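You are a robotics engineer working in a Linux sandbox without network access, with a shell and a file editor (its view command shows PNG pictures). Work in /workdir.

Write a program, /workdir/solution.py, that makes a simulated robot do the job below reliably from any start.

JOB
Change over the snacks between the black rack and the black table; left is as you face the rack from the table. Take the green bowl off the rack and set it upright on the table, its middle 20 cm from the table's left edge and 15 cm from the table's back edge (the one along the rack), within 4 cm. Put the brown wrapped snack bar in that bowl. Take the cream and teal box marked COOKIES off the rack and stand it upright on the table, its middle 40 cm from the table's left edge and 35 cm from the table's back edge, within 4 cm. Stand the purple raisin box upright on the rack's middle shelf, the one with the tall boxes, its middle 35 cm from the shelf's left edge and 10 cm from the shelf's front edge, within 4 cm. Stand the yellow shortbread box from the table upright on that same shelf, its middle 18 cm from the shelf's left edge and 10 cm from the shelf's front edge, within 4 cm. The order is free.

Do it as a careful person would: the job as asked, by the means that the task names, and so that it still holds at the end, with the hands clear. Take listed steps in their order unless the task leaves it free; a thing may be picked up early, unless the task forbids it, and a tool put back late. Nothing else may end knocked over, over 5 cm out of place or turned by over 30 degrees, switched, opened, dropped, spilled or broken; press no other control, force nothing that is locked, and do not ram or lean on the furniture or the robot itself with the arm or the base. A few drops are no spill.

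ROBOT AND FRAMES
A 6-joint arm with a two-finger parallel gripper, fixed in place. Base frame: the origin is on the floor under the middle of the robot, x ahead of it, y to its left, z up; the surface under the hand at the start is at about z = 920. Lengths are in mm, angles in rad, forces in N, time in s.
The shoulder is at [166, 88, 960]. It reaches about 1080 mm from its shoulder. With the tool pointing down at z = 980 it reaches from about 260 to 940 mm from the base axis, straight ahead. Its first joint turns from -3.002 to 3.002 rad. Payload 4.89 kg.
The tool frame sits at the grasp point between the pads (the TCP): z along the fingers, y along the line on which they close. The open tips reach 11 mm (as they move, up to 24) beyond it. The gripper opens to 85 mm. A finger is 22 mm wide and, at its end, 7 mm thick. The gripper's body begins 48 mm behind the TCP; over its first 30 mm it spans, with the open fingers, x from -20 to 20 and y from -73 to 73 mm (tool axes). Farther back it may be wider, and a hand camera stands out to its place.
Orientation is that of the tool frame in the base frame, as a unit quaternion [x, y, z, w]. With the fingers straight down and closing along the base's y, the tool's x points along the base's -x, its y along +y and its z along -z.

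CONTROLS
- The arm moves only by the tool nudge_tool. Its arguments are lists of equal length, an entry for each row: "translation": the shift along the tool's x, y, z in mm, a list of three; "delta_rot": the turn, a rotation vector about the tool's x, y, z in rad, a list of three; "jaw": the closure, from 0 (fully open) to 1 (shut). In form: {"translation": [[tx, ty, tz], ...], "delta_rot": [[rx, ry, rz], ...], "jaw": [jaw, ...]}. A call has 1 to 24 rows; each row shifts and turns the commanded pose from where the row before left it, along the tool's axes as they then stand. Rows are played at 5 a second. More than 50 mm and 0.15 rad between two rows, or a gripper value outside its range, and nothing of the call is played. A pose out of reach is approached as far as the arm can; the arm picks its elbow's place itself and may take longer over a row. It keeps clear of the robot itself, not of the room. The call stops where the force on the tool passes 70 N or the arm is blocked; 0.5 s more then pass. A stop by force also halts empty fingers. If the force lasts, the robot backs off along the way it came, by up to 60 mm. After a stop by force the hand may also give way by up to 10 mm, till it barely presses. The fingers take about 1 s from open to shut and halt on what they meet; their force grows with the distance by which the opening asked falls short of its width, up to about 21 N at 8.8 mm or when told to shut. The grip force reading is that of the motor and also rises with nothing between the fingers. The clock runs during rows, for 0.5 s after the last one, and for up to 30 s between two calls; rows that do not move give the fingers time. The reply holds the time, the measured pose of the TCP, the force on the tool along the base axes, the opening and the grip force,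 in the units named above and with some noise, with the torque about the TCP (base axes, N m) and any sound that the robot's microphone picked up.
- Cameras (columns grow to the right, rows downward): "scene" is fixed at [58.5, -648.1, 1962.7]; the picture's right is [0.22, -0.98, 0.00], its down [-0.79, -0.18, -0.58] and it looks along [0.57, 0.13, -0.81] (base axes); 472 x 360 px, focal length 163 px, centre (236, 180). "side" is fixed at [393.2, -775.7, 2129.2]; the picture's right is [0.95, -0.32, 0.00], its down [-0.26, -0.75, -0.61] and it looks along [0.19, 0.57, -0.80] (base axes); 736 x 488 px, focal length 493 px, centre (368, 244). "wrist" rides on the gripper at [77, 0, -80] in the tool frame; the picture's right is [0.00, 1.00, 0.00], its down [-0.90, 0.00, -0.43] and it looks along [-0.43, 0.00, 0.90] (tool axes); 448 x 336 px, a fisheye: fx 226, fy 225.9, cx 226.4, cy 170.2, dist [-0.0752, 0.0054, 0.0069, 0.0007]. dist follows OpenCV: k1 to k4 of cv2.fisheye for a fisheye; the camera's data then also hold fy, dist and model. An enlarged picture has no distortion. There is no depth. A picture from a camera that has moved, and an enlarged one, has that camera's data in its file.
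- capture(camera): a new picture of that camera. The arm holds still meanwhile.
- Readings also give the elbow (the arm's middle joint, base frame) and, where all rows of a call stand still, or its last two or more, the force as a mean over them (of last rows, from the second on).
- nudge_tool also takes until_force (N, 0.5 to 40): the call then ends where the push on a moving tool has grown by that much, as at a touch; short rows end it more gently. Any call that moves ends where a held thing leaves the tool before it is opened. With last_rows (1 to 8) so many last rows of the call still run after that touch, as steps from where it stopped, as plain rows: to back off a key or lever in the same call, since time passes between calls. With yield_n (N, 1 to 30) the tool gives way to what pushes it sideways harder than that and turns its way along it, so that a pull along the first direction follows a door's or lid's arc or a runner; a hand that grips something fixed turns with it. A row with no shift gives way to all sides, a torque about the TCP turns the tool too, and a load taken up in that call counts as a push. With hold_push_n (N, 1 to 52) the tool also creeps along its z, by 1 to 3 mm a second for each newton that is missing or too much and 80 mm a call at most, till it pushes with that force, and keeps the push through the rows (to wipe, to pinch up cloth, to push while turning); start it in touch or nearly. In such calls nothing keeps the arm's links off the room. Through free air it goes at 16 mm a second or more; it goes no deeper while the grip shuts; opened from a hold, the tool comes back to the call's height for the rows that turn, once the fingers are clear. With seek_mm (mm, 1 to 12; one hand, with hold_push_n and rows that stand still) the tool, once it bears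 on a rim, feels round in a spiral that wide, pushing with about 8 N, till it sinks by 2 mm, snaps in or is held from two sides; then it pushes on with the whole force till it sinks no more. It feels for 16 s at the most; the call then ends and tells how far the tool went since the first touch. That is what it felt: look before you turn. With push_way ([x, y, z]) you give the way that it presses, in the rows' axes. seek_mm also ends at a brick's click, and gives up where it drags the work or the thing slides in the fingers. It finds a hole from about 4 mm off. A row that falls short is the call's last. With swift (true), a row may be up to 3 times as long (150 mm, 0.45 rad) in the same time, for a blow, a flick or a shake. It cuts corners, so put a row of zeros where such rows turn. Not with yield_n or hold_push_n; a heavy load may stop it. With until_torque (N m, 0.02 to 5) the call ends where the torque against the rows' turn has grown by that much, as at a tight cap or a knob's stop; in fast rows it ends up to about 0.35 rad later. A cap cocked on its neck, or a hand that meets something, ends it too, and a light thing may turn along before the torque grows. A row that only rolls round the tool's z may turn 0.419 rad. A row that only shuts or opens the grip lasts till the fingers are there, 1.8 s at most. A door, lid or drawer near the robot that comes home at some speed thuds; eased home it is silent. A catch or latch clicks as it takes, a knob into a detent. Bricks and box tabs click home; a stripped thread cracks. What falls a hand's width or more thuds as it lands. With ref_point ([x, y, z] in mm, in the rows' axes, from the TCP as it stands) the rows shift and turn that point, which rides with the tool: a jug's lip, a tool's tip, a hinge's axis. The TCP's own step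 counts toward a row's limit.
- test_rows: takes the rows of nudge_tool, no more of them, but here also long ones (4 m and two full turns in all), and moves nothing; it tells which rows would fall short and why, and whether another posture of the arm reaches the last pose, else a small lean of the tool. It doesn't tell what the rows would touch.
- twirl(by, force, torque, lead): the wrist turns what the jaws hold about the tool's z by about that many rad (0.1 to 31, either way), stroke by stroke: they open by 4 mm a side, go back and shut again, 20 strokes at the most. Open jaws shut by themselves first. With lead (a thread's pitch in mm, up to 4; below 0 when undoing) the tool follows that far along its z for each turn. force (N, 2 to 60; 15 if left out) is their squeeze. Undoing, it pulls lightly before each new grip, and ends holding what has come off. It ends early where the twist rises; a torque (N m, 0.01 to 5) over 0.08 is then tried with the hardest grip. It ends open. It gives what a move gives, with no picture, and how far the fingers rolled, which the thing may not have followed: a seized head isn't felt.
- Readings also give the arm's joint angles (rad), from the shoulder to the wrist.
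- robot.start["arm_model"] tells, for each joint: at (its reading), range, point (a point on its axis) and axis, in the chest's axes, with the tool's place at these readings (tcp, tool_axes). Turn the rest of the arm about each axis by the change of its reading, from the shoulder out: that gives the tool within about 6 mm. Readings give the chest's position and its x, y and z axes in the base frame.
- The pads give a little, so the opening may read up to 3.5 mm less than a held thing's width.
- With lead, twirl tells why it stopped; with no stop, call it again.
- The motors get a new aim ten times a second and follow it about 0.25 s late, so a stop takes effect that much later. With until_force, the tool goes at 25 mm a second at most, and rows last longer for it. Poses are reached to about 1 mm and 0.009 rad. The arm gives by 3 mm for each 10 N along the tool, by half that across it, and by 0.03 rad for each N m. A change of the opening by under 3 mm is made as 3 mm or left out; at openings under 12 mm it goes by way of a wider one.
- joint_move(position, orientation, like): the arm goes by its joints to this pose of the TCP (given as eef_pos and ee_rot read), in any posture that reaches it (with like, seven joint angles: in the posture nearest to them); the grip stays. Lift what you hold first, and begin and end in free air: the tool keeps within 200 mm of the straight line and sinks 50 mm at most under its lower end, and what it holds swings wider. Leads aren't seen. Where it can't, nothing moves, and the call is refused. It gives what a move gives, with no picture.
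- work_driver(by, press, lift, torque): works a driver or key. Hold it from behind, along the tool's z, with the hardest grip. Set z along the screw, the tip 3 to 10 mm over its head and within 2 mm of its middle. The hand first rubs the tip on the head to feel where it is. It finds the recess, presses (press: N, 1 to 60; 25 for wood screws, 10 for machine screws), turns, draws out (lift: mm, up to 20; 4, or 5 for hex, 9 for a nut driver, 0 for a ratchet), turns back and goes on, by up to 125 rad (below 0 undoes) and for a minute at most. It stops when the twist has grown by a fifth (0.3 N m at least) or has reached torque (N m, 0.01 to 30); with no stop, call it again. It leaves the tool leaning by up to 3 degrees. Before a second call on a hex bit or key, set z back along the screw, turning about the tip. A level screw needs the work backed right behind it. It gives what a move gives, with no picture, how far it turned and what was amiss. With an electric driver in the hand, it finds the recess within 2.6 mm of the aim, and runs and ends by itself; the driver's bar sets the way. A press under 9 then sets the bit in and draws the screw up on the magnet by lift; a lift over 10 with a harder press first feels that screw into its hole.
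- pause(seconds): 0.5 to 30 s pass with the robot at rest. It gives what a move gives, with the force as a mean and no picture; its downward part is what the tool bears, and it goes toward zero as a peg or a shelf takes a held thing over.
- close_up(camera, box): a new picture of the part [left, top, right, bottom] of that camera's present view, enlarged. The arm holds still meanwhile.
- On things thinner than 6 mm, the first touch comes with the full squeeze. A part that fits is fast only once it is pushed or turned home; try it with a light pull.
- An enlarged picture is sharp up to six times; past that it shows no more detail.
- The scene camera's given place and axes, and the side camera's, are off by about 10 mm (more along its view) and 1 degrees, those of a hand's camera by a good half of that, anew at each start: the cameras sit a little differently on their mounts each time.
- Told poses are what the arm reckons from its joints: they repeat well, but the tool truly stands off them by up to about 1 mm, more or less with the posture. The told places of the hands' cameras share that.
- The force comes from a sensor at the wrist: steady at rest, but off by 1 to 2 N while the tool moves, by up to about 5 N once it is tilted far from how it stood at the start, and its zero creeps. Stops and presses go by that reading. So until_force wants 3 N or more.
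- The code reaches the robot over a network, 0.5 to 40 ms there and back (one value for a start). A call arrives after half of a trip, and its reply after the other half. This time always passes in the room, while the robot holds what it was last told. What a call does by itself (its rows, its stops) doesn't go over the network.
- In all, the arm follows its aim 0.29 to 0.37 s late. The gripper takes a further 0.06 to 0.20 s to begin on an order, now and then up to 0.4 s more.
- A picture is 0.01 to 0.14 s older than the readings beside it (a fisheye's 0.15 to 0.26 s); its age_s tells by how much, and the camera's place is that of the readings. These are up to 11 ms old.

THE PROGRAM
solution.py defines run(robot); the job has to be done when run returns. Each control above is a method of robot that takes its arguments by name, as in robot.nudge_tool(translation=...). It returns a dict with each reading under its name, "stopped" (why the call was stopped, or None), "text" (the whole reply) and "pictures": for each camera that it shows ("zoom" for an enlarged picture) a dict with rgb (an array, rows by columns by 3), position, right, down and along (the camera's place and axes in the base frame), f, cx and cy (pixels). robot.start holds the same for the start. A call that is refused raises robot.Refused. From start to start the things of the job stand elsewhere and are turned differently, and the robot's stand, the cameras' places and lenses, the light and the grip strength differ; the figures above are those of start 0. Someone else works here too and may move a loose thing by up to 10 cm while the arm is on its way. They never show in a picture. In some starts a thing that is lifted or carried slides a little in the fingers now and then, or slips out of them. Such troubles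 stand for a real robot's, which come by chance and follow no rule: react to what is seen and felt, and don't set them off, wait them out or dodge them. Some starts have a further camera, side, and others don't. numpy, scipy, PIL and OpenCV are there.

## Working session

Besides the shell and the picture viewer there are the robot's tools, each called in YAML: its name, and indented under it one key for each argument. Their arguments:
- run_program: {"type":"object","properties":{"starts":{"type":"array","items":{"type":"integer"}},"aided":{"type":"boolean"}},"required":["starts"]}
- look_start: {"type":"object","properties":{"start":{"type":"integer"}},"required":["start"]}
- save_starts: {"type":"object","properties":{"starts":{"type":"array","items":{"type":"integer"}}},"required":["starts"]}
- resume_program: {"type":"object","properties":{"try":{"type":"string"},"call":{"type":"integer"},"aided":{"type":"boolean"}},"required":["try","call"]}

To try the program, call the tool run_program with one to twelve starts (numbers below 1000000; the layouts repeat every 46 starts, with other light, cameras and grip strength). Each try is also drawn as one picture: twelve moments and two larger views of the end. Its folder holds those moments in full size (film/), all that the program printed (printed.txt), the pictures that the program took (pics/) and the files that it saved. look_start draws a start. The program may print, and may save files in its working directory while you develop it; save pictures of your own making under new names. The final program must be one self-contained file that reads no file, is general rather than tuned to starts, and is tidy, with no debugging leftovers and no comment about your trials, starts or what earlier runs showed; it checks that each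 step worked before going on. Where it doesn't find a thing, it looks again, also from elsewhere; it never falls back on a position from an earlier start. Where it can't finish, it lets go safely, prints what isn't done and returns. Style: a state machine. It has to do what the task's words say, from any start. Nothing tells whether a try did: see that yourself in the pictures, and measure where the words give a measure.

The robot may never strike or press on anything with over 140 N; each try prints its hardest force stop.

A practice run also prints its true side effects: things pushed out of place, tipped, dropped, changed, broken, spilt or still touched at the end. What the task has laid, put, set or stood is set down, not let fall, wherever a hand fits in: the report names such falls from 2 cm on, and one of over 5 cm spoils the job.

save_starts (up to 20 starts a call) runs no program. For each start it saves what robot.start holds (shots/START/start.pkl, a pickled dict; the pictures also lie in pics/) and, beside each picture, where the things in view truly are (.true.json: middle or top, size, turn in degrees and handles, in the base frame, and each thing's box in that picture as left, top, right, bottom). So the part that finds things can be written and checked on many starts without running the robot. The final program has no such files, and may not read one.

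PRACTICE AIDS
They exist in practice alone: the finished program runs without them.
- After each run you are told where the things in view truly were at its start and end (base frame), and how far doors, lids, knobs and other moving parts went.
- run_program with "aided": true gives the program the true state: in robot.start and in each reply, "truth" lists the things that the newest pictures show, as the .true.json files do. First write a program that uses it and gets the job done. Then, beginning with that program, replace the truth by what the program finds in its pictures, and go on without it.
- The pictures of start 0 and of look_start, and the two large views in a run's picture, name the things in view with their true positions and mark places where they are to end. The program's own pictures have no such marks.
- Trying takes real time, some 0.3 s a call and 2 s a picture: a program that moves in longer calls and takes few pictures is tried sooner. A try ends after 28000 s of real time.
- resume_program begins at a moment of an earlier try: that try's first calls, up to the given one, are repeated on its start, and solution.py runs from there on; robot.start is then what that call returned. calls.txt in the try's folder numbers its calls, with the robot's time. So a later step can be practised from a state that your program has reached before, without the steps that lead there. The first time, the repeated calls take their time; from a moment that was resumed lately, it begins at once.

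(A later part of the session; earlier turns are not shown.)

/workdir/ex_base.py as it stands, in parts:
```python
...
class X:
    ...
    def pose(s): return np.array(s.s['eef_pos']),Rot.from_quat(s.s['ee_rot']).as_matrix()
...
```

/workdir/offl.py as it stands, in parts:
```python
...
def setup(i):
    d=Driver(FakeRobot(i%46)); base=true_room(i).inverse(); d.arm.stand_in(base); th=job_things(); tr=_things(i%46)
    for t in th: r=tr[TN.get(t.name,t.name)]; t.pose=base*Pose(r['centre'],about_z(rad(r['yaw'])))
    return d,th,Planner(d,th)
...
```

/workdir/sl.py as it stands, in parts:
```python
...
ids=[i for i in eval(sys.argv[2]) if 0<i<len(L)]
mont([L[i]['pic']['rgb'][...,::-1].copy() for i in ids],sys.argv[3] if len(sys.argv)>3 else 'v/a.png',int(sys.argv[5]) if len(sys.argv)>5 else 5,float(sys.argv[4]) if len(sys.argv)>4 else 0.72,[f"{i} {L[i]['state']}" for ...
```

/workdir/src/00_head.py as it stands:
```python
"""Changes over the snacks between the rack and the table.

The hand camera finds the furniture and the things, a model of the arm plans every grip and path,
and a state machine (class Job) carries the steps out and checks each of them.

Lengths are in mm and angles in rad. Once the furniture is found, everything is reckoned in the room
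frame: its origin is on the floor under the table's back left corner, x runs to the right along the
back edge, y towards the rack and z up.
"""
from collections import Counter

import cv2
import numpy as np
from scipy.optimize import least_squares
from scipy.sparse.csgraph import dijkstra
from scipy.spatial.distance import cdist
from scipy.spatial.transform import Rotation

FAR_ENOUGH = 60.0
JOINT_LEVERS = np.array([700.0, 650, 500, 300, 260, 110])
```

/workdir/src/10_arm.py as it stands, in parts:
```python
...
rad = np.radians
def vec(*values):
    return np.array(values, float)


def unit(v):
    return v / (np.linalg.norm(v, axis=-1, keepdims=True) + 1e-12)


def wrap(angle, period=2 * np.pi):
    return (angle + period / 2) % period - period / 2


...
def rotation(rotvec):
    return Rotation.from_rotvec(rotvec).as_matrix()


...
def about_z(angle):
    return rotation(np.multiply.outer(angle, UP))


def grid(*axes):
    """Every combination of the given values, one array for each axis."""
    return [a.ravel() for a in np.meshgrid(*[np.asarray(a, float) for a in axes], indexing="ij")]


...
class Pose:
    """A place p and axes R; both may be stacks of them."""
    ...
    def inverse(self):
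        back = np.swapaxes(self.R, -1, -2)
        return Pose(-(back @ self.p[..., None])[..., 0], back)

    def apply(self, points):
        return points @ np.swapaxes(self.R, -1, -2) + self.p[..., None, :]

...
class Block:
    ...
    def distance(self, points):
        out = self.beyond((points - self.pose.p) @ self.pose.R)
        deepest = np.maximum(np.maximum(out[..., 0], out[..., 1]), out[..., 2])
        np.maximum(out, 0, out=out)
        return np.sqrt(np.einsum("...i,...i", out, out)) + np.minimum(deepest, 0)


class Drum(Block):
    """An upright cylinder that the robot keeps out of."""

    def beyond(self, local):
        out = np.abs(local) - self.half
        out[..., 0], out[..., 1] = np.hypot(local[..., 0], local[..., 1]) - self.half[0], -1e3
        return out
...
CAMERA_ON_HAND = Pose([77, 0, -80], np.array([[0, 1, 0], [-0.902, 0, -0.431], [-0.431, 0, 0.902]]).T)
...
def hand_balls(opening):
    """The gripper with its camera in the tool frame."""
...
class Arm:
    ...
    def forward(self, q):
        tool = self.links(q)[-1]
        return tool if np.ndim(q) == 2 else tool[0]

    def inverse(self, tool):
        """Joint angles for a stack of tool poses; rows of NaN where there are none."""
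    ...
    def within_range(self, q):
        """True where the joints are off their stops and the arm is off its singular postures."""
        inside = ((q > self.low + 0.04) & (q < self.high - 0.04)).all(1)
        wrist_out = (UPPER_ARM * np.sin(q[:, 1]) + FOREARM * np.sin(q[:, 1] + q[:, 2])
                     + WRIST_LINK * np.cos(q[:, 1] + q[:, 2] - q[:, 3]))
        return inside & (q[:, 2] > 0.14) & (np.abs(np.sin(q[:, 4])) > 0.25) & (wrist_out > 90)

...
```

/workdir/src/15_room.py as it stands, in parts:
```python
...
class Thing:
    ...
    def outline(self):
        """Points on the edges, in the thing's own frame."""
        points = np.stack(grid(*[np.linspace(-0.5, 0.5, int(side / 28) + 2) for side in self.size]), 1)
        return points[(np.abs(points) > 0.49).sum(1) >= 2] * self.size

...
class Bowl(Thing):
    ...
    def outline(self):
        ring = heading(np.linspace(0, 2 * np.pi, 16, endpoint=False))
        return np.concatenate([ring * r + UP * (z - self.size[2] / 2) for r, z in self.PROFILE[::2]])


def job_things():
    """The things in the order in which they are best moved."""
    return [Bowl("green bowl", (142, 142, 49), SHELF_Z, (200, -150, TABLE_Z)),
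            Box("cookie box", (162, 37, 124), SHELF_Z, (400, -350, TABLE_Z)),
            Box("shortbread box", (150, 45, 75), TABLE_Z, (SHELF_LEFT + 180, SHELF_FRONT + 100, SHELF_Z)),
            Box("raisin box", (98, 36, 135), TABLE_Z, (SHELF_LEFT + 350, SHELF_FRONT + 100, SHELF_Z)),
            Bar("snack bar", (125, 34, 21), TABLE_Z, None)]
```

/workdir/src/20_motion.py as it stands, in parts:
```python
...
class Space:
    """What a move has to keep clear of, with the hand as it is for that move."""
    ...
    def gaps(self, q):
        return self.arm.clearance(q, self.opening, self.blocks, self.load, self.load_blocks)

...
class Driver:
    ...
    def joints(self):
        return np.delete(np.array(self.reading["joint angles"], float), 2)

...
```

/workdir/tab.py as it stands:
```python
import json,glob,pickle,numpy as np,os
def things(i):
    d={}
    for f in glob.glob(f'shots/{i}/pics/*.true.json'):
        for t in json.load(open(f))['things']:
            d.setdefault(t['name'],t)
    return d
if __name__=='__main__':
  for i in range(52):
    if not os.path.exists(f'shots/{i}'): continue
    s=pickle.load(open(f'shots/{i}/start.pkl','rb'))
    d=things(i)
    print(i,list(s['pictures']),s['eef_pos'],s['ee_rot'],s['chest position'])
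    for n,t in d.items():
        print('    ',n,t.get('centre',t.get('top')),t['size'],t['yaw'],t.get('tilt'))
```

View /workdir/v/a.png

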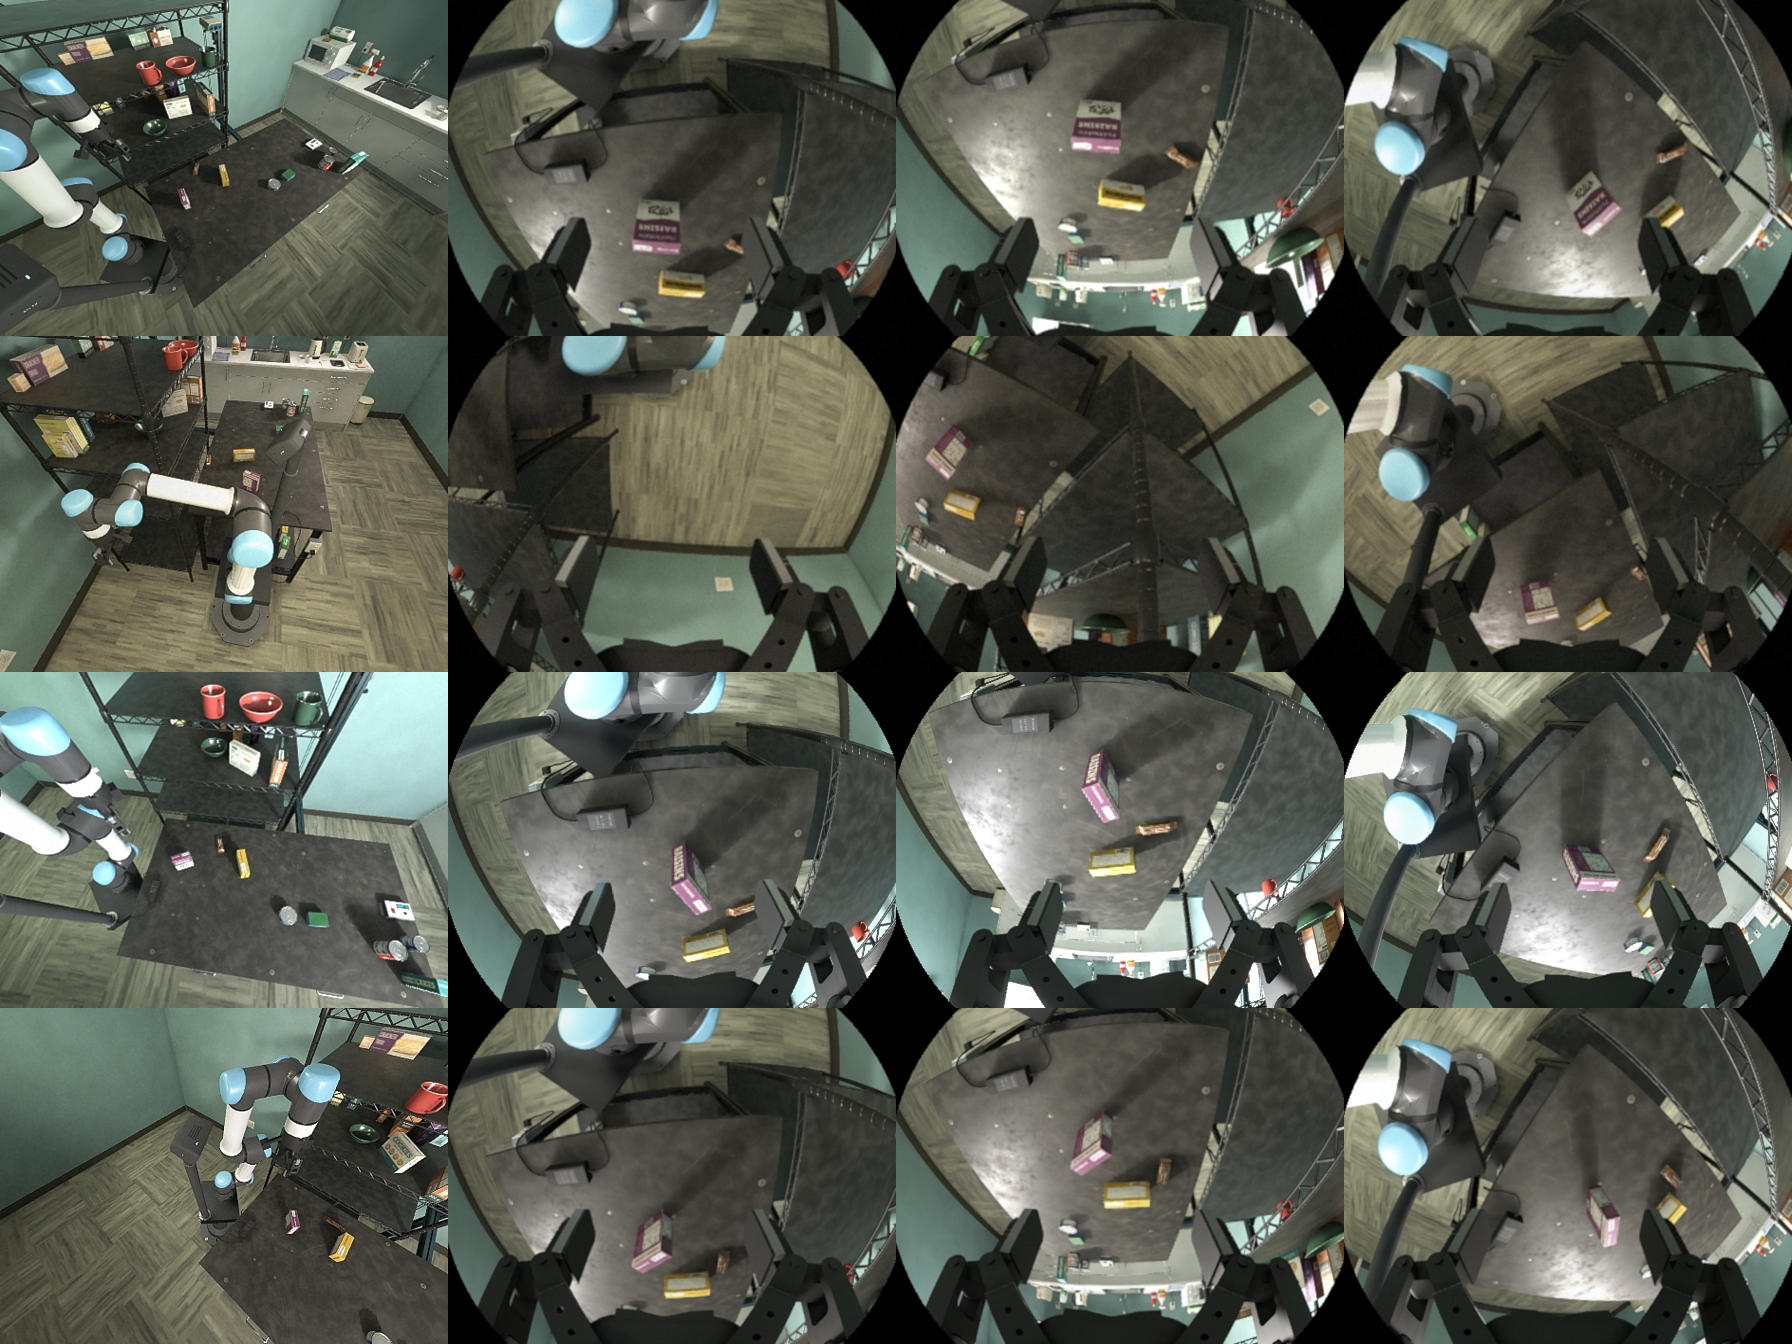

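```bash
cd /workdir; cat > src/40_eyes.py <<'E'


# ----------------------------------------------------------------------------
# Pictures
# ----------------------------------------------------------------------------
def pick(image, pixels):
    """Samples an image between its pixels."""
    flat = np.clip(pixels.reshape(-1, 2), -9, 9999).astype(np.float32)
    count = len(flat)
    flat = np.pad(flat, ((0, 512 - count % 512), (0, 0))).reshape(-1, 512, 2)
    values = cv2.remap(image, flat, None, cv2.INTER_LINEAR, borderMode=cv2.BORDER_REPLICATE)
    return values.reshape(-1, *image.shape[2:])[:count].reshape(*pixels.shape[:-1], *image.shape[2:])


class View:
    """A picture with its camera. One from the hand knows which of its pixels show the hand itself."""

    def __init__(self, picture, opening=None):
        self.rgb = np.ascontiguousarray(picture["rgb"])
        self.told = Pose(picture["position"], np.stack([picture["right"], picture["down"], picture["along"]], 1))
        self.camera = self.told
        self.focal, self.centre = vec(picture["f"], picture.get("fy", picture["f"])), vec(picture["cx"], picture["cy"])
        self.angles = np.linspace(0, 1.45, 600)
        if picture.get("model") == "fisheye":
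            self.radii = self.angles * np.polyval([*picture["dist"][::-1], 1], self.angles ** 2)
        else:
            self.radii = np.tan(self.angles)
        self.free = np.zeros(self.rgb.shape[:2], np.float32)
        self.free[3:-3, 3:-3] = 1
        if opening is not None:
            self._mask_hand(opening)

    def _mask_hand(self, opening):
        rows, columns = np.indices(self.free.shape)
        rays = self.rays(np.stack([columns, rows], -1))
        balls = hand_balls(opening)
        for (*centre, _), radius in zip(balls, balls[:, 3] + 3):
            centre = (centre - CAMERA_ON_HAND.p) @ CAMERA_ON_HAND.R
            if centre[2] > radius:
                self.free[rays @ centre > np.sqrt(centre @ centre - radius ** 2)] = 0
        self.free[np.hypot(columns - self.centre[0], rows - self.centre[1]) > 0.96 * self.focal[0]] = 0

    def project(self, points):
        local = (points - self.camera.p) @ self.camera.R
        off_axis = np.hypot(local[..., 0], local[..., 1]) + 1e-9
        radius = np.interp(np.arctan2(off_axis, local[..., 2]), self.angles, self.radii, right=99)
        return local[..., :2] * (radius / off_axis)[..., None] * self.focal + self.centre

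    def rays(self, pixels):
        """The directions of pixels in the camera's own frame."""
        offset = (pixels - self.centre) / self.focal
        angle = np.interp(np.linalg.norm(offset, axis=-1), self.radii, self.angles)[..., None]
        return np.concatenate([unit(offset) * np.sin(angle), np.cos(angle)], -1)

    def shows(self, points, blocks=()):
        """True for points that are in the picture and hidden neither by the hand nor by a block."""
        shown = pick(self.free, self.project(points)) > 0.99
        for block in blocks:
            shown[shown] = ~block.crosses(self.camera.p, points[shown])
        return shown

    @cached_property
    def features(self):
        grey = cv2.cvtColor(self.rgb, cv2.COLOR_RGB2GRAY)
        spots, marks = cv2.SIFT_create(600, contrastThreshold=0.012).detectAndCompute(grey, self.free.astype(np.uint8))
        return self.rays(np.array([spot.pt for spot in spots]).reshape(-1, 2)), marks


def mount_error(values):
    return Pose(values[:3], rotation(values[3:6] / 200))


def calibrate(views, start):
    """How the hand camera sits off its told place, from features that several views have in common."""
    pairs = []
    for i, j in combinations(range(len(views)), 2):
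        (rays_a, marks_a), (rays_b, marks_b) = views[i].features, views[j].features
        if min(len(rays_a), len(rays_b)) > 1 and np.linalg.norm(views[i].told.p - views[j].told.p) > 40:
            for best, second in cv2.BFMatcher().knnMatch(marks_a, marks_b, 2):
                if best.distance < 0.78 * second.distance:
                    pairs.append((i, j, *rays_a[best.queryIdx], *rays_b[best.trainIdx]))
    if len(pairs) < 30:
        return start
    pairs = np.array(pairs)
    told = Pose([view.told.p for view in views], [view.told.R for view in views])
    first, second = pairs[:, :2].T.astype(int)

    def misses(values):
        cameras = told * mount_error(values)
        a, b = ((cameras.R[k] @ rays[..., None])[..., 0] for k, rays in ((first, pairs[:, 2:5]), (second, pairs[:, 5:])))
        baseline = unit(cameras.p[second] - cameras.p[first])
        across_a, across_b = np.cross(baseline, a), np.cross(baseline, b)
        off_plane = (across_a * b).sum(1) / np.sqrt((across_a ** 2 + across_b ** 2).sum(1) + 1e-3)
        return np.concatenate([views[0].focal[0] * off_plane, np.tile(values / 25, 3)])

    values = start
    for scale in (3, 1, 0.4):
        values = least_squares(misses, values, loss="cauchy", f_scale=scale).x
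    return values
E
python - <<'E'
import re
p='/workdir/src/00_head.py'; s=open(p).read()
s=s.replace("from collections import Counter\n","from collections import Counter\nfrom functools import cached_property\nfrom itertools import combinations\n"); open(p,'w').write(s)
p='/workdir/src/10_arm.py'; s=open(p).read()
s=s.replace('''        return np.sqrt(np.einsum("...i,...i", out, out)) + np.minimum(deepest, 0)
''','''        return np.sqrt(np.einsum("...i,...i", out, out)) + np.minimum(deepest, 0)

    def crosses(self, eye, points):
        """True for the points that the block hides from an eye."""
        start, way = (eye - self.pose.p) @ self.pose.R, (points - eye) @ self.pose.R + 1e-9
        one, other = (-self.half - start) / way, (self.half - start) / way
        enter, leave = np.minimum(one, other).max(-1), np.maximum(one, other).min(-1)
        return (enter < leave) & (enter > 0) & (enter < 1 - 4 / np.linalg.norm(way, axis=-1))
'''); open(p,'w').write(s)
E
cat > hv.py <<'E'
import os; os.environ.setdefault('OMP_NUM_THREADS','1')
import glob,pickle,time,sys
for f in sorted(glob.glob('/workdir/src/*.py')): exec(compile(open(f).read(),f,'exec'))
np.set_printoptions(suppress=True,precision=1,linewidth=200)
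cv2.setNumThreads(1)
LOGS=sorted(glob.glob('/workdir/runs/01[01]_start*/log.pkl'))
TN={'green bowl':'bowl'}
def load(f):
    if not f.endswith('pkl'): f=f'/workdir/runs/{f}/log.pkl'
    L=pickle.load(open(f,'rb')); base=Pose(*L[0]['base'])
    V=[None]+[View(e['pic'],e['reading']['opening']) for e in L[1:]]
    return L,base,V
def true(e,base,thing,fresh=False):
    t=e['alltruth'].get(TN.get(thing.name,thing.name))
    if t is None: return None
    if fresh and not any(x==t for x in e['truth']): return None
    p=base*Pose(t['centre'],about_z(rad(t['yaw']))); p.true_tilt=t['tilt']; return p
def save(ims,f='v/a.png',cols=4,s=1):
    ims=[cv2.resize(m,None,fx=s,fy=s,interpolation=cv2.INTER_AREA if s<1 else cv2.INTER_CUBIC) if s!=1 else m for m in ims]
    ims=ims+[0*ims[0]]*(-len(ims)%cols)
    cv2.imwrite(f,np.concatenate([np.concatenate(ims[i:i+cols],1) for i in range(0,len(ims),cols)])[...,::-1])
E
cat > c1.py <<'E'
from hv import *
out={}
for f in LOGS:
    L,base,V=load(f); t=time.time()
    a=calibrate(V[1:8],np.zeros(6)); t1=time.time()-t
    ids=[i for i in range(1,len(L)) if L[i]['hold'] is None]
    b=calibrate([V[i] for i in ids[:11]],np.zeros(6))
    c=calibrate([V[i] for i in ids],np.zeros(6))
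    print(f[-19:-8],a,b,c,'%.1f'%t1,V[1].focal,V[1].centre); out[f]=c
pickle.dump(out,open('mounts.pkl','wb'))
E
python c1.py
```

```text
/010_start0 [ 4.6  0.4 -0.4  2.6  0.5  1.7] [4.8 0.4 0.6 2.7 0.3 1.5] [ 5.5 -0.8  0.9  2.2 -0.   1.5] 0.7 [226.  225.9] [226.4 170.2]
/010_start1 [-3.5  5.2 -1.4 -1.2 -0.6 -0.6] [-2.8  5.2 -2.3 -1.2 -0.7 -0.8] [-1.7  5.4 -0.5 -1.  -0.9 -1.2] 0.7 [226.  225.9] [226.4 170.2]
011_start13 [2.6 2.  6.9 2.1 0.9 1.2] [-3.4 -5.5  7.7 -0.   2.   1.1] [-2.3 -4.8  8.8  0.1  1.6  0.2] 0.6 [226.  225.9] [226.4 170.2]
011_start17 [ 7.2  9.2 -3.7  2.3 -1.2  1.4] [ 0.8  0.8 -0.5  0.5  0.6  1.1] [ 0.8  0.1 -1.4  0.6  0.7  0.9] 0.4 [226.  225.9] [226.4 170.2]
/011_start2 [-4.8  4.2  5.3  0.1 -1.2 -1.6] [-5.8  5.5  3.8  0.1 -1.  -1.7] [-5.2  5.2  5.1  0.2 -1.4 -1.7] 0.6 [226.  225.9] [226.4 170.2]
011_start26 [ 0.3 -6.5 -1.4 -0.5 -1.7 -0.2] [ 0.3 -6.2  0.7 -0.4 -1.8 -0.3] [-1.1 -6.7  3.3 -0.4 -1.6 -0.8] 0.6 [226.  225.9] [226.4 170.2]
011_start27 [ -4.4   3.4 -11.9   2.4  -1.3   2.7] [ -6.1  -0.  -12.    1.   -0.8   2.2] [ -5.1   0.6 -11.3   0.9  -1.3   2.1] 0.6 [226.  225.9] [226.4 170.2]
011_start35 [  7.6  -1.2 -17.9  -0.5  -1.7   0.3] [  6.6  -2.1 -16.5  -0.5  -1.5   0.4] [  7.1  -0.9 -16.1  -0.2  -1.6   0.2] 0.5 [226.  225.9] [226.4 170.2]
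011_start36 [10.8 10.  -9.4  2.8  0.2  1. ] [ 6.7  0.3 -1.1  1.4  1.   0.5] [ 6.  -0.6 -0.8  1.1  1.1  0.3] 0.6 [226.  225.9] [226.4 170.2]
/011_start4 [ 1.4  4.6 -1.7 -1.2 -0.6 -1.5] [ 1.1  4.1 -0.8 -1.3 -0.6 -1.6] [ 0.7  5.2 -0.8 -0.9 -0.6 -1.3] 0.5 [226.  225.9] [226.4 170.2]
011_start43 [ 4.   4.1 -1.5 -2.4 -0.1 -0.1] [ 4.7  5.5 -1.4 -1.6 -0.4  0.2] [ 4.   4.7 -3.9 -2.5 -0.1 -0.1] 0.4 [226.  225.9] [226.4 170.2]
011_start45 [-2.4  1.9 -1.5  1.7  0.4 -1.2] [ 0.7  2.3 -5.6  1.3 -0.1 -0.9] [ 1.7  2.1 -2.7  1.1 -0.8  0.2] 0.4 [226.  225.9] [226.4 170.2]
/011_start7 [ 2.8 -5.  -2.6 -0.7 -0.2 -1.5] [ 2.2 -4.3 -2.3 -0.8 -0.3 -1.4] [ 2.4 -5.5 -2.7 -1.4 -0.3 -1.2] 0.4 [226.  225.9] [226.4 170.2]
/011_start9 [-0.5 -2.2  5.5 -0.3 -0.2 -0.3] [ 0.3 -0.6  5.7 -0.1 -0.4  0. ] [ 1.1  0.3  5.   0.1 -0.7  0.3] 0.5 [226.  225.9] [226.4 170.2]
```

```bash
cd /workdir; cat >> hv.py <<'E'
MOUNTS=pickle.load(open('/workdir/mounts.pkl','rb')) if os.path.exists('/workdir/mounts.pkl') else {}
def loadc(f):
    if not f.endswith('pkl'): f=f'/workdir/runs/{f}/log.pkl'
    L,base,V=load(f); m=mount_error(MOUNTS[f])
    for v in V[1:]: v.camera=base*v.told*m
    return L,base,V
def dots(im,v,P,col,s=1):
    for x,y in v.project(P):
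        if abs(x)<999 and abs(y)<999: cv2.circle(im,(int(round((x+.5)*s*16-8)),int(round((y+.5)*s*16-8))),10,col,-1,cv2.LINE_AA,4)
def up(v,s=1,g=0.7): return cv2.resize((255*(v.rgb/255.)**g).astype('uint8'),None,fx=s,fy=s,interpolation=cv2.INTER_CUBIC)
E
cat > o1.py <<'E'
from hv import *
L,base,V=loadc(sys.argv[1]); T=job_things(); ims=[]; s=float(sys.argv[3]) if len(sys.argv)>3 else 1
for i in eval(sys.argv[2]):
    v=V[i]; im=up(v,s)
    cs,_=cv2.findContours(cv2.resize(v.free,None,fx=s,fy=s).astype('uint8'),cv2.RETR_LIST,cv2.CHAIN_APPROX_NONE); cv2.drawContours(im,cs,-1,(0,128,255),1)
    for t in T:
        p=true(L[i],base,t)
        if p: dots(im,v,p.apply(t.outline()),(255,0,0),s)
    cv2.putText(im,f"{i} {L[i]['state']}",(2,12),0,.5,(255,255,0)); ims.append(im)
save(ims,cols=int(sys.argv[4]) if len(sys.argv)>4 else 4)
E
python o1.py 011_start35 'range(4,20)'
```

```text
(no output)
```

View /workdir/v/a.png

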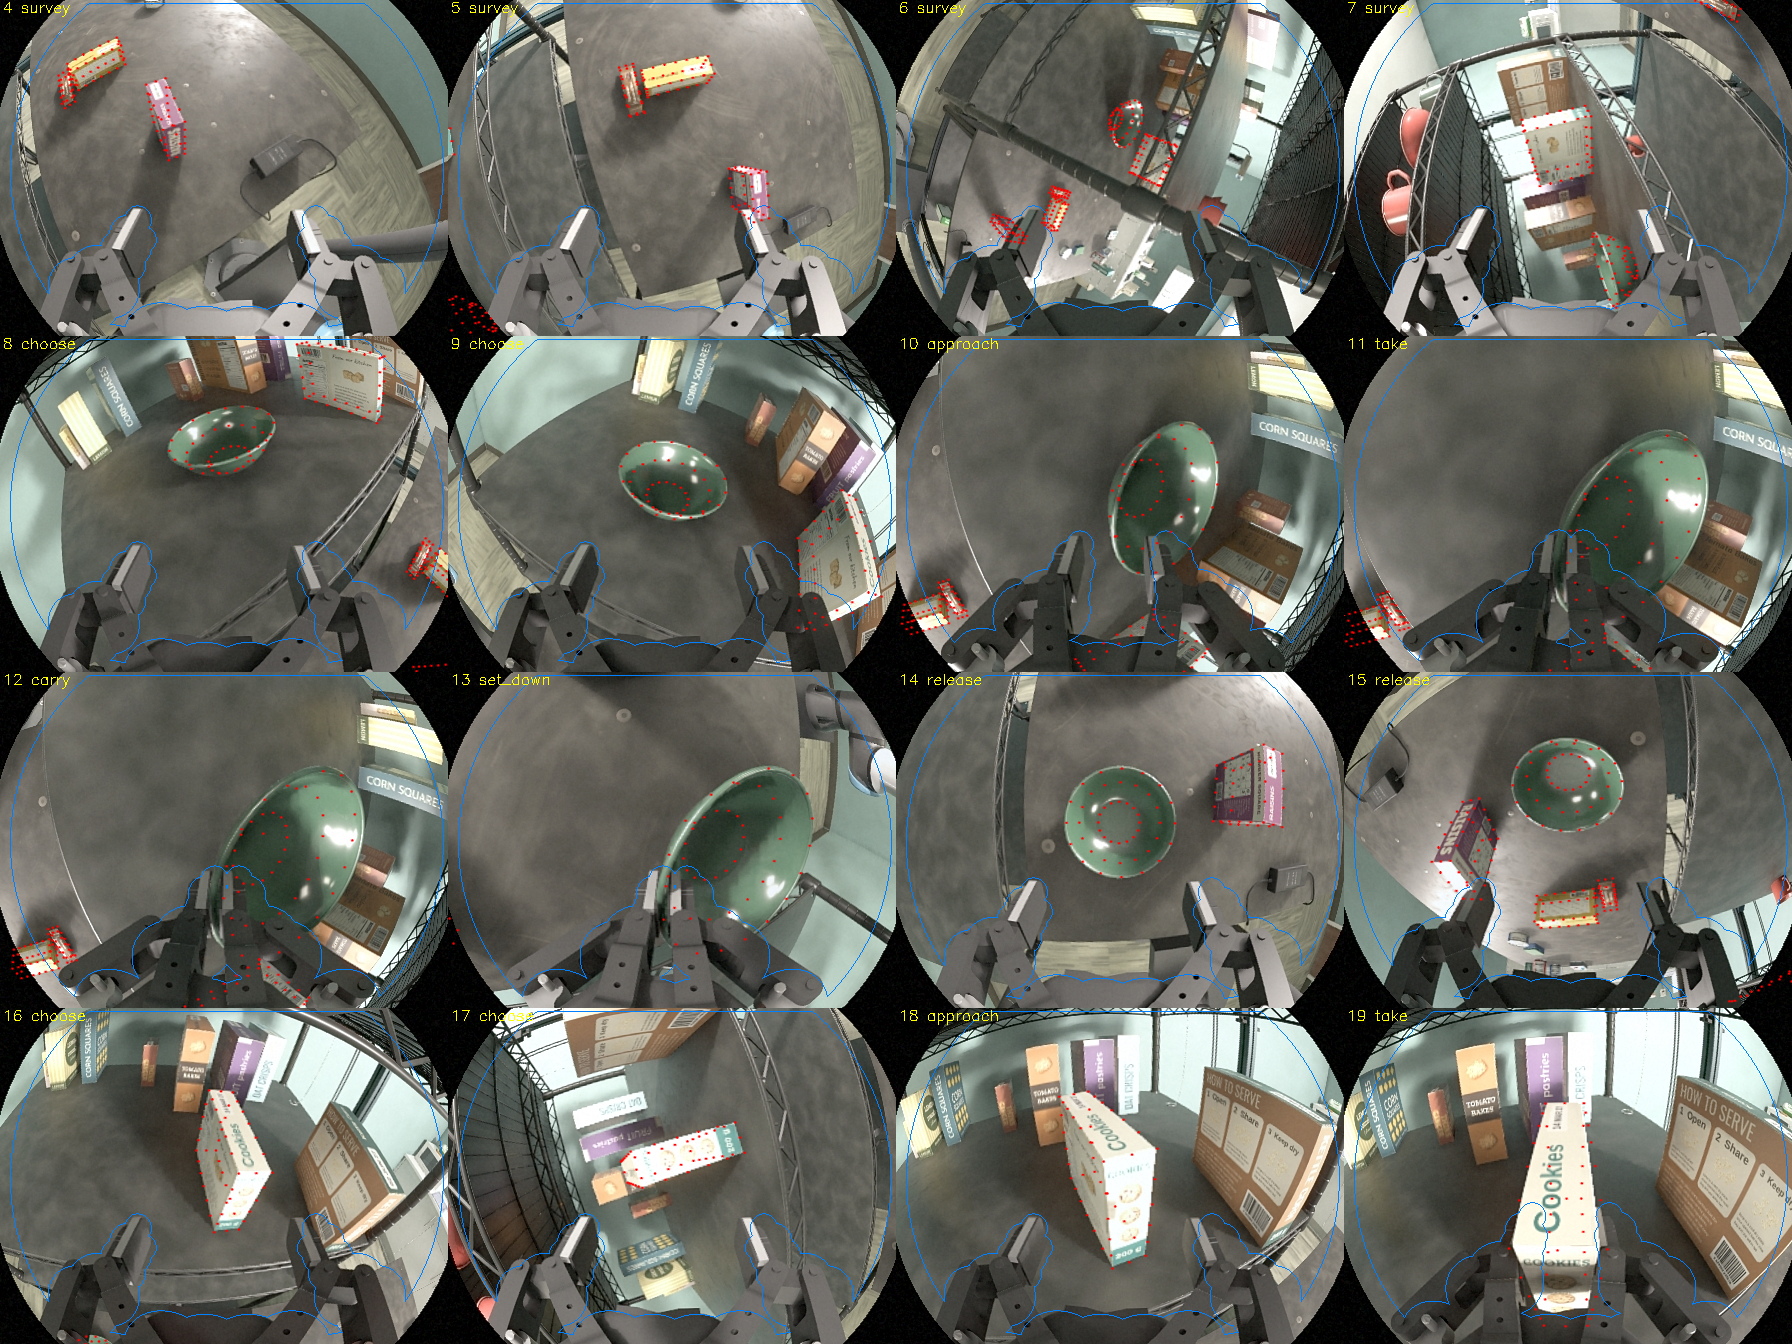

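```bash
cd /workdir; python - <<'E'
p='/workdir/src/40_eyes.py'; s=open(p).read()
s=s.replace('''        self.free[np.hypot(columns - self.centre[0], rows - self.centre[1]) > 0.96 * self.focal[0]] = 0
''','''        self.free[3:] = np.minimum.accumulate(self.free[3:], axis=0)
        self.free[np.hypot(columns - self.centre[0], rows - self.centre[1]) > 0.96 * self.focal[0]] = 0
''')
s=s.replace('''    @cached_property
    def features(self):''','''    @cached_property
    def tones(self):
        """The logarithm of the colours: shade and colour cast only shift it."""
        return np.log(cv2.GaussianBlur(self.rgb.astype(np.float32), (0, 0), 0.7) + 10)

    @cached_property
    def features(self):''')
s+='''

def find_table(views):
    """The base's rough pose in the room: where the table's outline parts grey from the green of floor and walls."""
    cell, count = 12.0, 360
    x, y = grid(*[(np.arange(count) - count / 2) * cell] * 2)
    plane = np.stack([x, y, 0 * x + TABLE_Z], 1).reshape(count, count, 3)
    plans = []
    for view in views:
        near = np.linalg.norm(plane - view.camera.p, axis=-1) < 4 * (view.camera.p[2] - TABLE_Z)
        green = cv2.GaussianBlur(view.tones @ vec(-0.35, 1, -0.65), (0, 0), 1)
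        plans.append(np.where(view.shows(plane) & near, pick(green, view.project(plane)), np.nan).astype(np.float32))
    long, deep = round(TABLE_LENGTH / cell), round(TABLE_DEPTH / cell)
    left, back = (count // 2 + a.astype(int) for a in grid(np.arange(8, 55), np.arange(0, deep)))
    best = -np.inf, None
    for yaw in rad(np.arange(0, 360, 2.0)):
        turn = cv2.getRotationMatrix2D((count / 2, count / 2), np.degrees(yaw), 1)
        turned = np.array([cv2.warpAffine(plan, turn, plan.shape, borderValue=np.nan) for plan in plans])
        rise_x, rise_y = (np.nan_to_num(np.clip(np.roll(turned, -2, axis) - np.roll(turned, 2, axis), -0.1, 0.1)).sum(0)
                          for axis in (1, 2))
        ends, sides = np.cumsum(rise_x, 1), np.cumsum(rise_y, 0)
        right, front = left + long, back - deep
        score = (ends[right, back] - ends[right, front] - ends[left, back] + ends[left, front]
                 + sides[right, back] - sides[left, back] - sides[right, front] + sides[left, front])
        i = np.argmax(score)
        if score[i] > best[0]:
            best = score[i], Pose(vec(count / 2 - left[i], count / 2 - back[i], 0) * cell, about_z(yaw))
    return best
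'''
open(p,'w').write(s)
E
cat > r1.py <<'E'
from hv import *
for f in LOGS:
    L,base,V=load(f); t=time.time()
    S=L[0]['start']; V0=[View(S['pictures']['scene']),View(S['pictures']['wrist'],85)]
    o=[]
    for vs in (V0[:1],V0+V[1:2],V0+V[1:3],V0[1:]+V[1:4]):
        sc,b=find_table(vs); o.append('%5.1f %s %4.0f'%(sc,(b.p-base.p)[:2].round(),np.degrees(wrap(b.yaw-base.yaw))))
    print(f[-19:-8],' | '.join(o),'%.1f'%(time.time()-t))
E
python r1.py
```

```text
/010_start0  12.4 [-44.  16.]   -1 |  28.3 [-20.  16.]   -1 |  36.0 [-20.  28.]   -1 |  33.1 [-8.  4.]    1 4.8
/010_start1   9.8 [-10.  -4.]    0 |  13.1 [-10.   8.]    0 |  17.2 [-10.   8.]    0 |  14.7 [-10. 272.]    0 4.1
011_start13  12.5 [ 126. -268.] -123 |  14.2 [-18.   8.]   -1 |  21.8 [-18.  20.]   -1 |  26.5 [-18.   8.]    1 4.2
011_start17  14.2 [-306.  380.] -129 |  20.5 [-18.  -4.]    1 |  32.5 [-18.  -4.]    1 |  35.2 [-6. -4.]    1 4.4
/011_start2  14.3 [ 30. 185.]  179 |  25.2 [  6. -19.]    1 |  35.4 [  6. -19.]    1 |  38.8 [  6. -19.]    1 4.2
011_start26  10.8 [  16. -357.] -152 |  17.8 [-8.  3.]    0 |  22.0 [-8.  3.]    0 |  14.4 [-8.  3.]    0 4.7
011_start27  15.5 [-11.  20.]   -1 |  31.8 [-11.   8.]   -1 |  43.2 [-11.   8.]   -1 |  38.4 [1. 8.]   -1 4.1
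011_start35  10.9 [6. 4.]    0 |  13.2 [6. 4.]    0 |  16.8 [6. 4.]    0 |  11.0 [ 54. 232.]  -40 4.2
011_start36  10.4 [  6. 104.]   -4 |  19.7 [-6. 44.]   -2 |  31.1 [-6. 20.]    0 |  35.9 [-18.  20.]    0 4.3
/011_start4  11.5 [-20.  -8.]    0 |  11.7 [-8. -8.]    0 |  14.0 [-8. 28.]   -2 |   8.8 [172. 316.]  -76 4.2
011_start43   9.2 [ -8. 400.] -125 |  17.1 [4. 4.]    1 |  25.7 [4. 4.]    1 |  28.8 [ 4. -8.]    1 4.6
011_start45   8.3 [-6. 44.]    0 |   9.8 [-6. 32.]    0 |  11.4 [-6. 32.]    0 |  11.1 [ 42. 488.]  -68 4.9
/011_start7   8.6 [172. 220.] -150 |  18.9 [-20.   4.]    0 |  29.4 [-20.   4.]    0 |  33.8 [-20.   4.]    0 4.2
/011_start9   7.6 [-6.  1.]   -1 |  11.1 [-18.  13.]   -1 |  20.7 [-6. 13.]   -1 |  23.9 [-18. -11.]    1 4.5
```

```bash
cd /workdir; cat room0.py | head -40; cat offl.py
```

```text
FURNITURE=[Block.spanning((0,1475),(-829,0),(0,920)),Block.spanning((-90,795),(35,650),(0,957)),Block.spanning((-90,795),(35,650),(1225,1265)),
Block.spanning((-90,795),(35,650),(1538,2300)),Block.spanning((300,795),(10,100),(1575,1700)),Block.spanning((-92,-52),(27,67),(0,2300)),Block.spanning((758,798),(27,67),(0,2300)),
Block.spanning((632,695),(45,245),(1265,1430)),Block.spanning((-20,400),(470,650),(1265,1490)),Block.spanning((400,795),(350,650),(1265,1490)),
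Block.spanning((0,125),(-670,-390),(900,955))]
import pickle
from tab import things
def layout(i):
    d=things(i%46); T=d['black table']; yaw=rad(T['yaw']); room=Pose(vec(*T['top'][:2],0),about_z(yaw))*Pose([-737.2,414.5,0])
    base=room.inverse(); arm=Arm(pickle.load(open(f'shots/{i%46}/start.pkl','rb'))); arm.stand_in(base)
    return arm,{n:(base*Pose(t['centre'],about_z(rad(t['yaw']))),np.array(t['size'])) for n,t in d.items() if n in('bowl','cookie box','raisin box','shortbread box','snack bar')}
import glob,pickle,time,sys
def load_src(upto='99'):
    return ''.join(open(f).read() for f in sorted(glob.glob('/workdir/src/*.py')) if f.split('/')[-1][:2]<=upto)
exec(compile(load_src(),'all','exec'))
from tab import things as _things
np.set_printoptions(suppress=True,precision=2,linewidth=170)
TN={'green bowl':'bowl'}
def true_room(i):
    T=_things(i%46)['black table']; return Pose(vec(*T['top'][:2],0),about_z(rad(T['yaw'])))*Pose([-737.2,414.5,0])
class FakeRobot:
    def __init__(s,i): s.start=pickle.load(open(f'/workdir/shots/{i}/start.pkl','rb'))
def setup(i):
    d=Driver(FakeRobot(i%46)); base=true_room(i).inverse(); d.arm.stand_in(base); th=job_things(); tr=_things(i%46)
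    for t in th: r=tr[TN.get(t.name,t.name)]; t.pose=base*Pose(r['centre'],about_z(rad(r['yaw'])))
    return d,th,Planner(d,th)
def setq(d,q):
    d.reading=dict(d.reading); d.reading['joint angles']=np.insert(q,2,0)
def desc(tool):
    z=tool.R[:,2]; return f'az{np.degrees(np.arctan2(z[1],z[0])):.0f} dip{np.degrees(np.arcsin(-z[2])):.0f} cam{tool.R[2,0]:.1f}'
```

```bash
cd /workdir; cat > f3.py <<'E'
from offl import *
turns=np.arange(-2.6,1.6,0.2)
for lean,roll in ((0,0),(0.35,0),(0.2,1.2),(0.2,-1.2)):
    G=[];S=[]
    for i in range(46):
        d,th,P=setup(i)
        q=FOLDED+np.outer(turns,[1,0,0,0,0,0])+[0,0,0,lean,0,roll]
        own=d.arm.own_blocks
        S.append(Space(d.arm,[],85).gaps(q))
        d.arm.own_blocks=[]
        G.append(Space(d.arm,FURNITURE,85).gaps(q))
    print(lean,roll,np.min(G,0).round().astype(int)); print('   self',np.min(S,0).round().astype(int))
print(turns)
for i in (0,1,4):
    d,th,P=setup(i); print(d.joints, np.degrees(d.arm.base.yaw), d.arm.base.p, d.arm.pivot)
print(sorted(set(np.round(setup(i)[0].joints[0],2) for i in range(46))))
E
python f3.py
```

```text
0 0 [ -8 -22  -3  10  22  34  36  43  57  60  60  60  60  60  60  60  60  60  60  60  60]
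   self [-64 -28   8  10  10   6   5   9  16  24  34  44  54  56  42  27  -1 -42 -69 -37 -36]
0.35 0 [ -8 -22  -3  10  22  34  36  43  57  60  43  42  60  60  60  60  60  60  60  60  60]
   self [-78 -50  -9  10  10   6   5   9  16  24  34  44  54  56  42  27  -1 -42 -69 -37 -36]
0.2 1.2 [ -8 -22  -3  10  22  34  36  43  57  60  60  39  56  60  60  60  60  60  60  60  60]
   self [-72 -39   2  10  10   6   5   9  16  24  34  44  54  56  42  27  -1 -42 -69 -37 -36]
0.2 -1.2 [ -8 -22  -3  10  22  34  36  43  57  60  60  60  60  60  60  60  60  60  60  60  60]
   self [-72 -39   2  10  10   6   5   9  16  24  34  44  54  56  42  27  -1 -42 -69 -37 -36]
[-2.6 -2.4 -2.2 -2.  -1.8 -1.6 -1.4 -1.2 -1.  -0.8 -0.6 -0.4 -0.2  0.   0.2  0.4  0.6  0.8  1.   1.2  1.4]
[-0.88  0.16  0.19  0.36  1.57 -0.87] 45.00000000000001 [-279.62 -400.36   -0.  ] [-237.19 -357.93  959.9 ]
[-0.27 -0.15  1.49  1.34  1.57 -0.27] 89.99999999999999 [-229.8 -500.5   -0. ] [-229.9 -440.3  960. ]
[ 0.09 -0.04  1.39  1.35  1.57  0.09] 89.99999999999999 [-279.8 -400.5   -0. ] [-279.7 -340.5  960.1]
[np.float64(-1.34), np.float64(-1.33), np.float64(-1.3), np.float64(-1.29), np.float64(-1.28), np.float64(-1.22), np.float64(-1.2), np.float64(-1.19), np.float64(-1.17), np.float64(-1.06), np.float64(-0.93), np.float64(-0.88), np.float64(-0.86), np.float64(-0.8), np.float64(-0.79), np.float64(-0.55), np.float64(-0.48), np.float64(-0.41), np.float64(-0.26), np.float64(-0.18), np.float64(-0.17), np.float64(-0.13), np.float64(-0.09), np.float64(-0.07), np.float64(-0.06), np.float64(0.02), np.float64(0.03), np.float64(0.04), np.float64(0.05), np.float64(0.07), np.float64(0.08), np.float64(0.09), np.float64(0.11), np.float64(0.13), np.float64(0.14), np.float64(0.16), np.float64(0.17), np.float64(0.21), np.float64(0.22)]
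```

```bash
cd /workdir; python - <<'E'
p='/workdir/src/40_eyes.py'; s=open(p).read()
i=s.index('def find_table')
s=s[:i]+'''def find_table(views):
    """The base's rough pose in the room: the table is a grey oblong amid the green of floor and walls."""
    cell, count = 12.0, 360
    x, y = grid(*[(np.arange(count) - count / 2) * cell] * 2)
    plane = np.stack([x, y, 0 * x + TABLE_Z], 1).reshape(count, count, 3)
    plans = []
    for view in views:
        shown = view.shows(plane) & (np.linalg.norm(plane - view.camera.p, axis=-1) < 4 * (view.camera.p[2] - TABLE_Z))
        green = cv2.GaussianBlur(view.tones @ vec(-0.35, 1, -0.65), (0, 0), 1)
        green -= np.percentile(green[view.free > 0], 12)
        plans.append(np.where(shown, np.clip(pick(green, view.project(plane)), 0, 0.13), np.nan).astype(np.float32))
    long, deep = round(TABLE_LENGTH / cell), round(TABLE_DEPTH / cell)
    left, back = (count // 2 + a.astype(int) for a in grid(np.arange(8, 55), np.arange(0, deep)))
    right, front = left + long, back - deep
    found = []
    for yaw in rad(np.arange(0, 360, 2.0)):
        turn = cv2.getRotationMatrix2D((count / 2, count / 2), np.degrees(yaw), 1)
        turned = np.array([cv2.warpAffine(plan, turn, plan.shape, borderValue=np.nan) for plan in plans])
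        rise_x, rise_y = (np.nansum(np.roll(turned, -2, axis) - np.roll(turned, 2, axis), 0) for axis in (1, 2))
        ends, sides = np.cumsum(rise_x, 1), np.cumsum(rise_y, 0)
        floor = np.nansum(np.maximum(turned - 0.06, 0), 0).cumsum(0).cumsum(1)
        score = (ends[right, back] - ends[right, front] - ends[left, back] + ends[left, front]
                 + sides[right, back] - sides[left, back] - sides[right, front] + sides[left, front]
                 - 0.12 * (floor[right, back] - floor[left, back] - floor[right, front] + floor[left, front]))
        i = np.argmax(score)
        found.append((score[i], yaw, count / 2 - left[i], count / 2 - back[i]))
    score, yaw, x, y = max(found)
    return score, Pose(vec(x, y, 0) * cell, about_z(yaw))
'''
open(p,'w').write(s)
E
python r1.py; cat > r2.py <<'E'
from hv import *
from tab import things as _things
o=[]
for i in range(52):
    S=pickle.load(open(f'shots/{i}/start.pkl','rb')); T=_things(i%46)['black table']; base=(Pose(vec(*T['top'][:2],0),about_z(rad(T['yaw'])))*Pose([-737.2,414.5,0])).inverse()
    sc,b=find_table([View(S['pictures']['scene']),View(S['pictures']['wrist'],85)])
    o.append('%d:%.0f/%.0f/%.0f'%(i,sc,np.linalg.norm(b.p-base.p),np.degrees(wrap(b.yaw-base.yaw))))
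print(' '.join(o))
E
python r2.py
```

```text
/010_start0  10.5 [-32.  16.]   -1 |  22.6 [-20.  16.]   -1 |  27.6 [-20.  28.]   -1 |  25.3 [-8.  4.]    1 4.8
/010_start1   8.9 [-10.  -4.]    0 |  10.8 [-10.   8.]    0 |  12.6 [-10.   8.]    0 |   8.5 [-10. 272.]    0 4.8
011_start13   7.1 [-18.   8.]   -1 |  10.5 [-18.   8.]   -1 |  15.4 [-18.  -4.]    1 |  20.2 [-6.  8.]    1 4.3
011_start17   7.7 [-6.  8.]    1 |  16.1 [-18.  -4.]    1 |  24.7 [-18.  -4.]    1 |  27.7 [-6. -4.]    1 4.2
/011_start2   7.8 [ 6. -7.]   -1 |  20.7 [  6. -19.]    1 |  28.6 [  6. -19.]    1 |  29.7 [  6. -19.]    1 4.4
011_start26   8.2 [-20.   3.]    0 |  14.2 [-8.  3.]    0 |  16.6 [-8.  3.]    0 |  10.8 [  4. 231.]    8 4.9
011_start27  13.6 [-11.  20.]   -1 |  26.1 [-11.   8.]   -1 |  35.3 [-11.   8.]   -1 |  31.5 [1. 8.]   -1 5.0
011_start35   6.0 [18. 16.]    0 |   7.8 [6. 4.]    0 |   9.7 [6. 4.]    0 |   5.8 [ 54. 232.]  -40 4.7
011_start36   8.0 [  6. 104.]   -4 |  14.7 [-6. 44.]   -2 |  22.7 [-6. 20.]    0 |  29.1 [-18.  20.]    0 4.6
/011_start4   8.1 [ 4. -8.]    0 |   8.4 [-8. 28.]   -2 |   9.3 [-8.  4.]    0 |   5.1 [-8. 16.]    0 4.2
011_start43   6.1 [ -8. -32.]   -1 |  12.8 [4. 4.]    1 |  19.3 [4. 4.]    1 |  21.6 [ 4. -8.]    1 4.3
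011_start45   4.4 [-6. 44.]    0 |   5.8 [-6. 32.]    0 |   6.7 [-90. -64.]   28 |   7.1 [ 18. 224.]    8 4.4
/011_start7   5.2 [-20.  16.]    0 |  14.1 [-20.   4.]    0 |  21.9 [-20.   4.]    0 |  26.9 [-20.   4.]    0 4.2
/011_start9   6.9 [-6.  1.]   -1 |   8.4 [-18.  13.]   -1 |  15.9 [-6. 13.]   -1 |  19.0 [-18. -11.]    1 4.3
0:20/26/-1 1:10/11/0 2:17/20/1 3:18/20/1 4:8/8/0 5:6/8/-1 6:13/7/1 7:9/21/0 8:10/10/-1 9:9/14/-1 10:20/8/1 11:7/8/1 12:9/7/-1 13:8/20/-1 14:6/16/-1 15:15/16/1 16:18/27/-1 17:12/7/1 18:16/37/-1 19:6/19/1 20:15/16/-1 21:8/34/-1 22:7/12/1 23:15/9/1 24:17/18/-1 25:7/8/-1 26:13/9/0 27:23/13/-1 28:12/7/0 29:8/10/-1 30:19/31/3 31:7/254/-35 32:9/23/1 33:8/30/-1 34:6/31/-1 35:6/24/0 36:11/44/-2 37:6/39/-1 38:12/28/-1 39:16/19/-1 40:8/10/1 41:9/31/0 42:7/33/1 43:10/41/-1 44:7/7/1 45:5/230/-44 46:11/57/-1 47:8/23/0 48:17/9/1 49:10/57/3 50:7/6/0 51:24/9/1
```

```bash
cd /workdir; cat > f4.py <<'E'
from offl import *
rng=np.random.default_rng(0)
D=[setup(i)[0] for i in range(46)]
keys={}
for d in D: keys[(round(d.arm.base.p[0]/10),round(d.arm.base.p[1]/10),round(np.degrees(d.arm.base.yaw)))]=d
print(sorted(keys))
a0=Arm(D[0].robot.start)
N=60000
q=FOLDED+rng.uniform([-0.85,-0.15,-0.3,-0.7,-0.8,-2.6],[0.4,0.15,0.3,0.9,0.8,2.6],(N,6)); q=np.round(q*20)/20
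q=q[a0.within_range(q)]
cam=a0.forward(q)*CAMERA_ON_HAND
ax=cam.R[...,2]*0.97-cam.R[...,1]*0.25
B=[b for b in FURNITURE]+[UNSEEN_ON_TABLE]
for az in (0,-55,-105):
    want=aim(rad(az),rad(52),0)[:,2]
    k=np.flatnonzero((ax@want>np.cos(rad(10))))
    k=k[Space(a0,[],85).gaps(q[k])>22]
    g=np.full(len(k),99.)
    for d in keys.values():
        own=d.arm.own_blocks; d.arm.own_blocks=[]
        g=np.minimum(g,Space(d.arm,B,85).gaps(q[k])); d.arm.own_blocks=own
    k=k[g>50]; o=np.argsort(-cam.p[k,2]+100*np.abs(cam.R[k,2,0])+100*np.abs(q[k]-FOLDED)[:,1:3].sum(1))[:5]
    print(az,len(k))
    for j in k[o]: print('  ',q[j],cam.p[j].round(),'right z %.2f down z %.2f'%(cam.R[j,2,0],cam.R[j,2,1]))
E
python f4.py
```

```text
[(-38, -55, 45), (-38, -45, 45), (-38, -40, 45), (-33, -50, 0), (-33, -50, 45), (-33, -50, 90), (-33, -45, 45), (-33, -40, 45), (-33, -40, 90), (-33, -35, 45), (-33, -30, 45), (-28, -45, 0), (-28, -40, 0), (-28, -40, 45), (-28, -40, 90), (-28, -35, 45), (-23, -50, 45), (-23, -50, 90), (-23, -40, 45)]
0 411
   [ 0.25 -0.6   1.4   1.55  1.85 -2.5 ] [ 298.  107. 1589.] right z -0.25 down z -0.30
   [ 0.3  -0.7   1.65  1.85  1.85 -2.45] [ 292.  116. 1549.] right z -0.37 down z -0.39
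   [ 0.2  -0.6   1.4   1.65  1.5   2.35] [ 276.  248. 1595.] right z 0.50 down z -0.22
   [ 0.25 -0.65  1.5   1.55  1.9  -2.3 ] [ 286.   86. 1551.] right z -0.32 down z -0.24
   [ 0.2  -0.6   1.35  1.4   1.95 -2.05] [ 265.   52. 1580.] right z -0.40 down z -0.17
-55 922
   [-0.75 -0.6   1.4   1.7   1.95 -2.45] [ 258. -145. 1626.] right z -0.32 down z -0.43
   [ 0.1  -0.6   1.35  1.35  2.15 -2.35] [ 273.   21. 1597.] right z -0.08 down z -0.35
   [ 0.05 -0.6   1.4   1.35  2.2  -2.35] [ 284.    6. 1580.] right z -0.02 down z -0.36
   [-0.8  -0.6   1.4   1.75  1.8  -2.35] [ 265. -148. 1625.] right z -0.49 down z -0.36
   [ 0.1  -0.65  1.4   1.3   2.15 -2.6 ] [ 269.   33. 1575.] right z 0.13 down z -0.31
-105 1013
   [-0.8  -0.65  1.45  1.55  2.25 -2.55] [ 206. -153. 1611.] right z 0.00 down z -0.50
   [-0.7  -0.6   1.35  1.3   2.3  -1.85] [ 170. -130. 1600.] right z -0.35 down z -0.35
   [-0.6 -0.6  1.5  1.4  2.2 -2.3] [ 259. -146. 1542.] right z -0.01 down z -0.33
   [-0.85 -0.65  1.55  1.45  2.25 -2.15] [ 189. -174. 1543.] right z -0.14 down z -0.38
   [-0.7  -0.75  1.7   1.6   2.2  -2.6 ] [ 237. -141. 1514.] right z 0.09 down z -0.41
```

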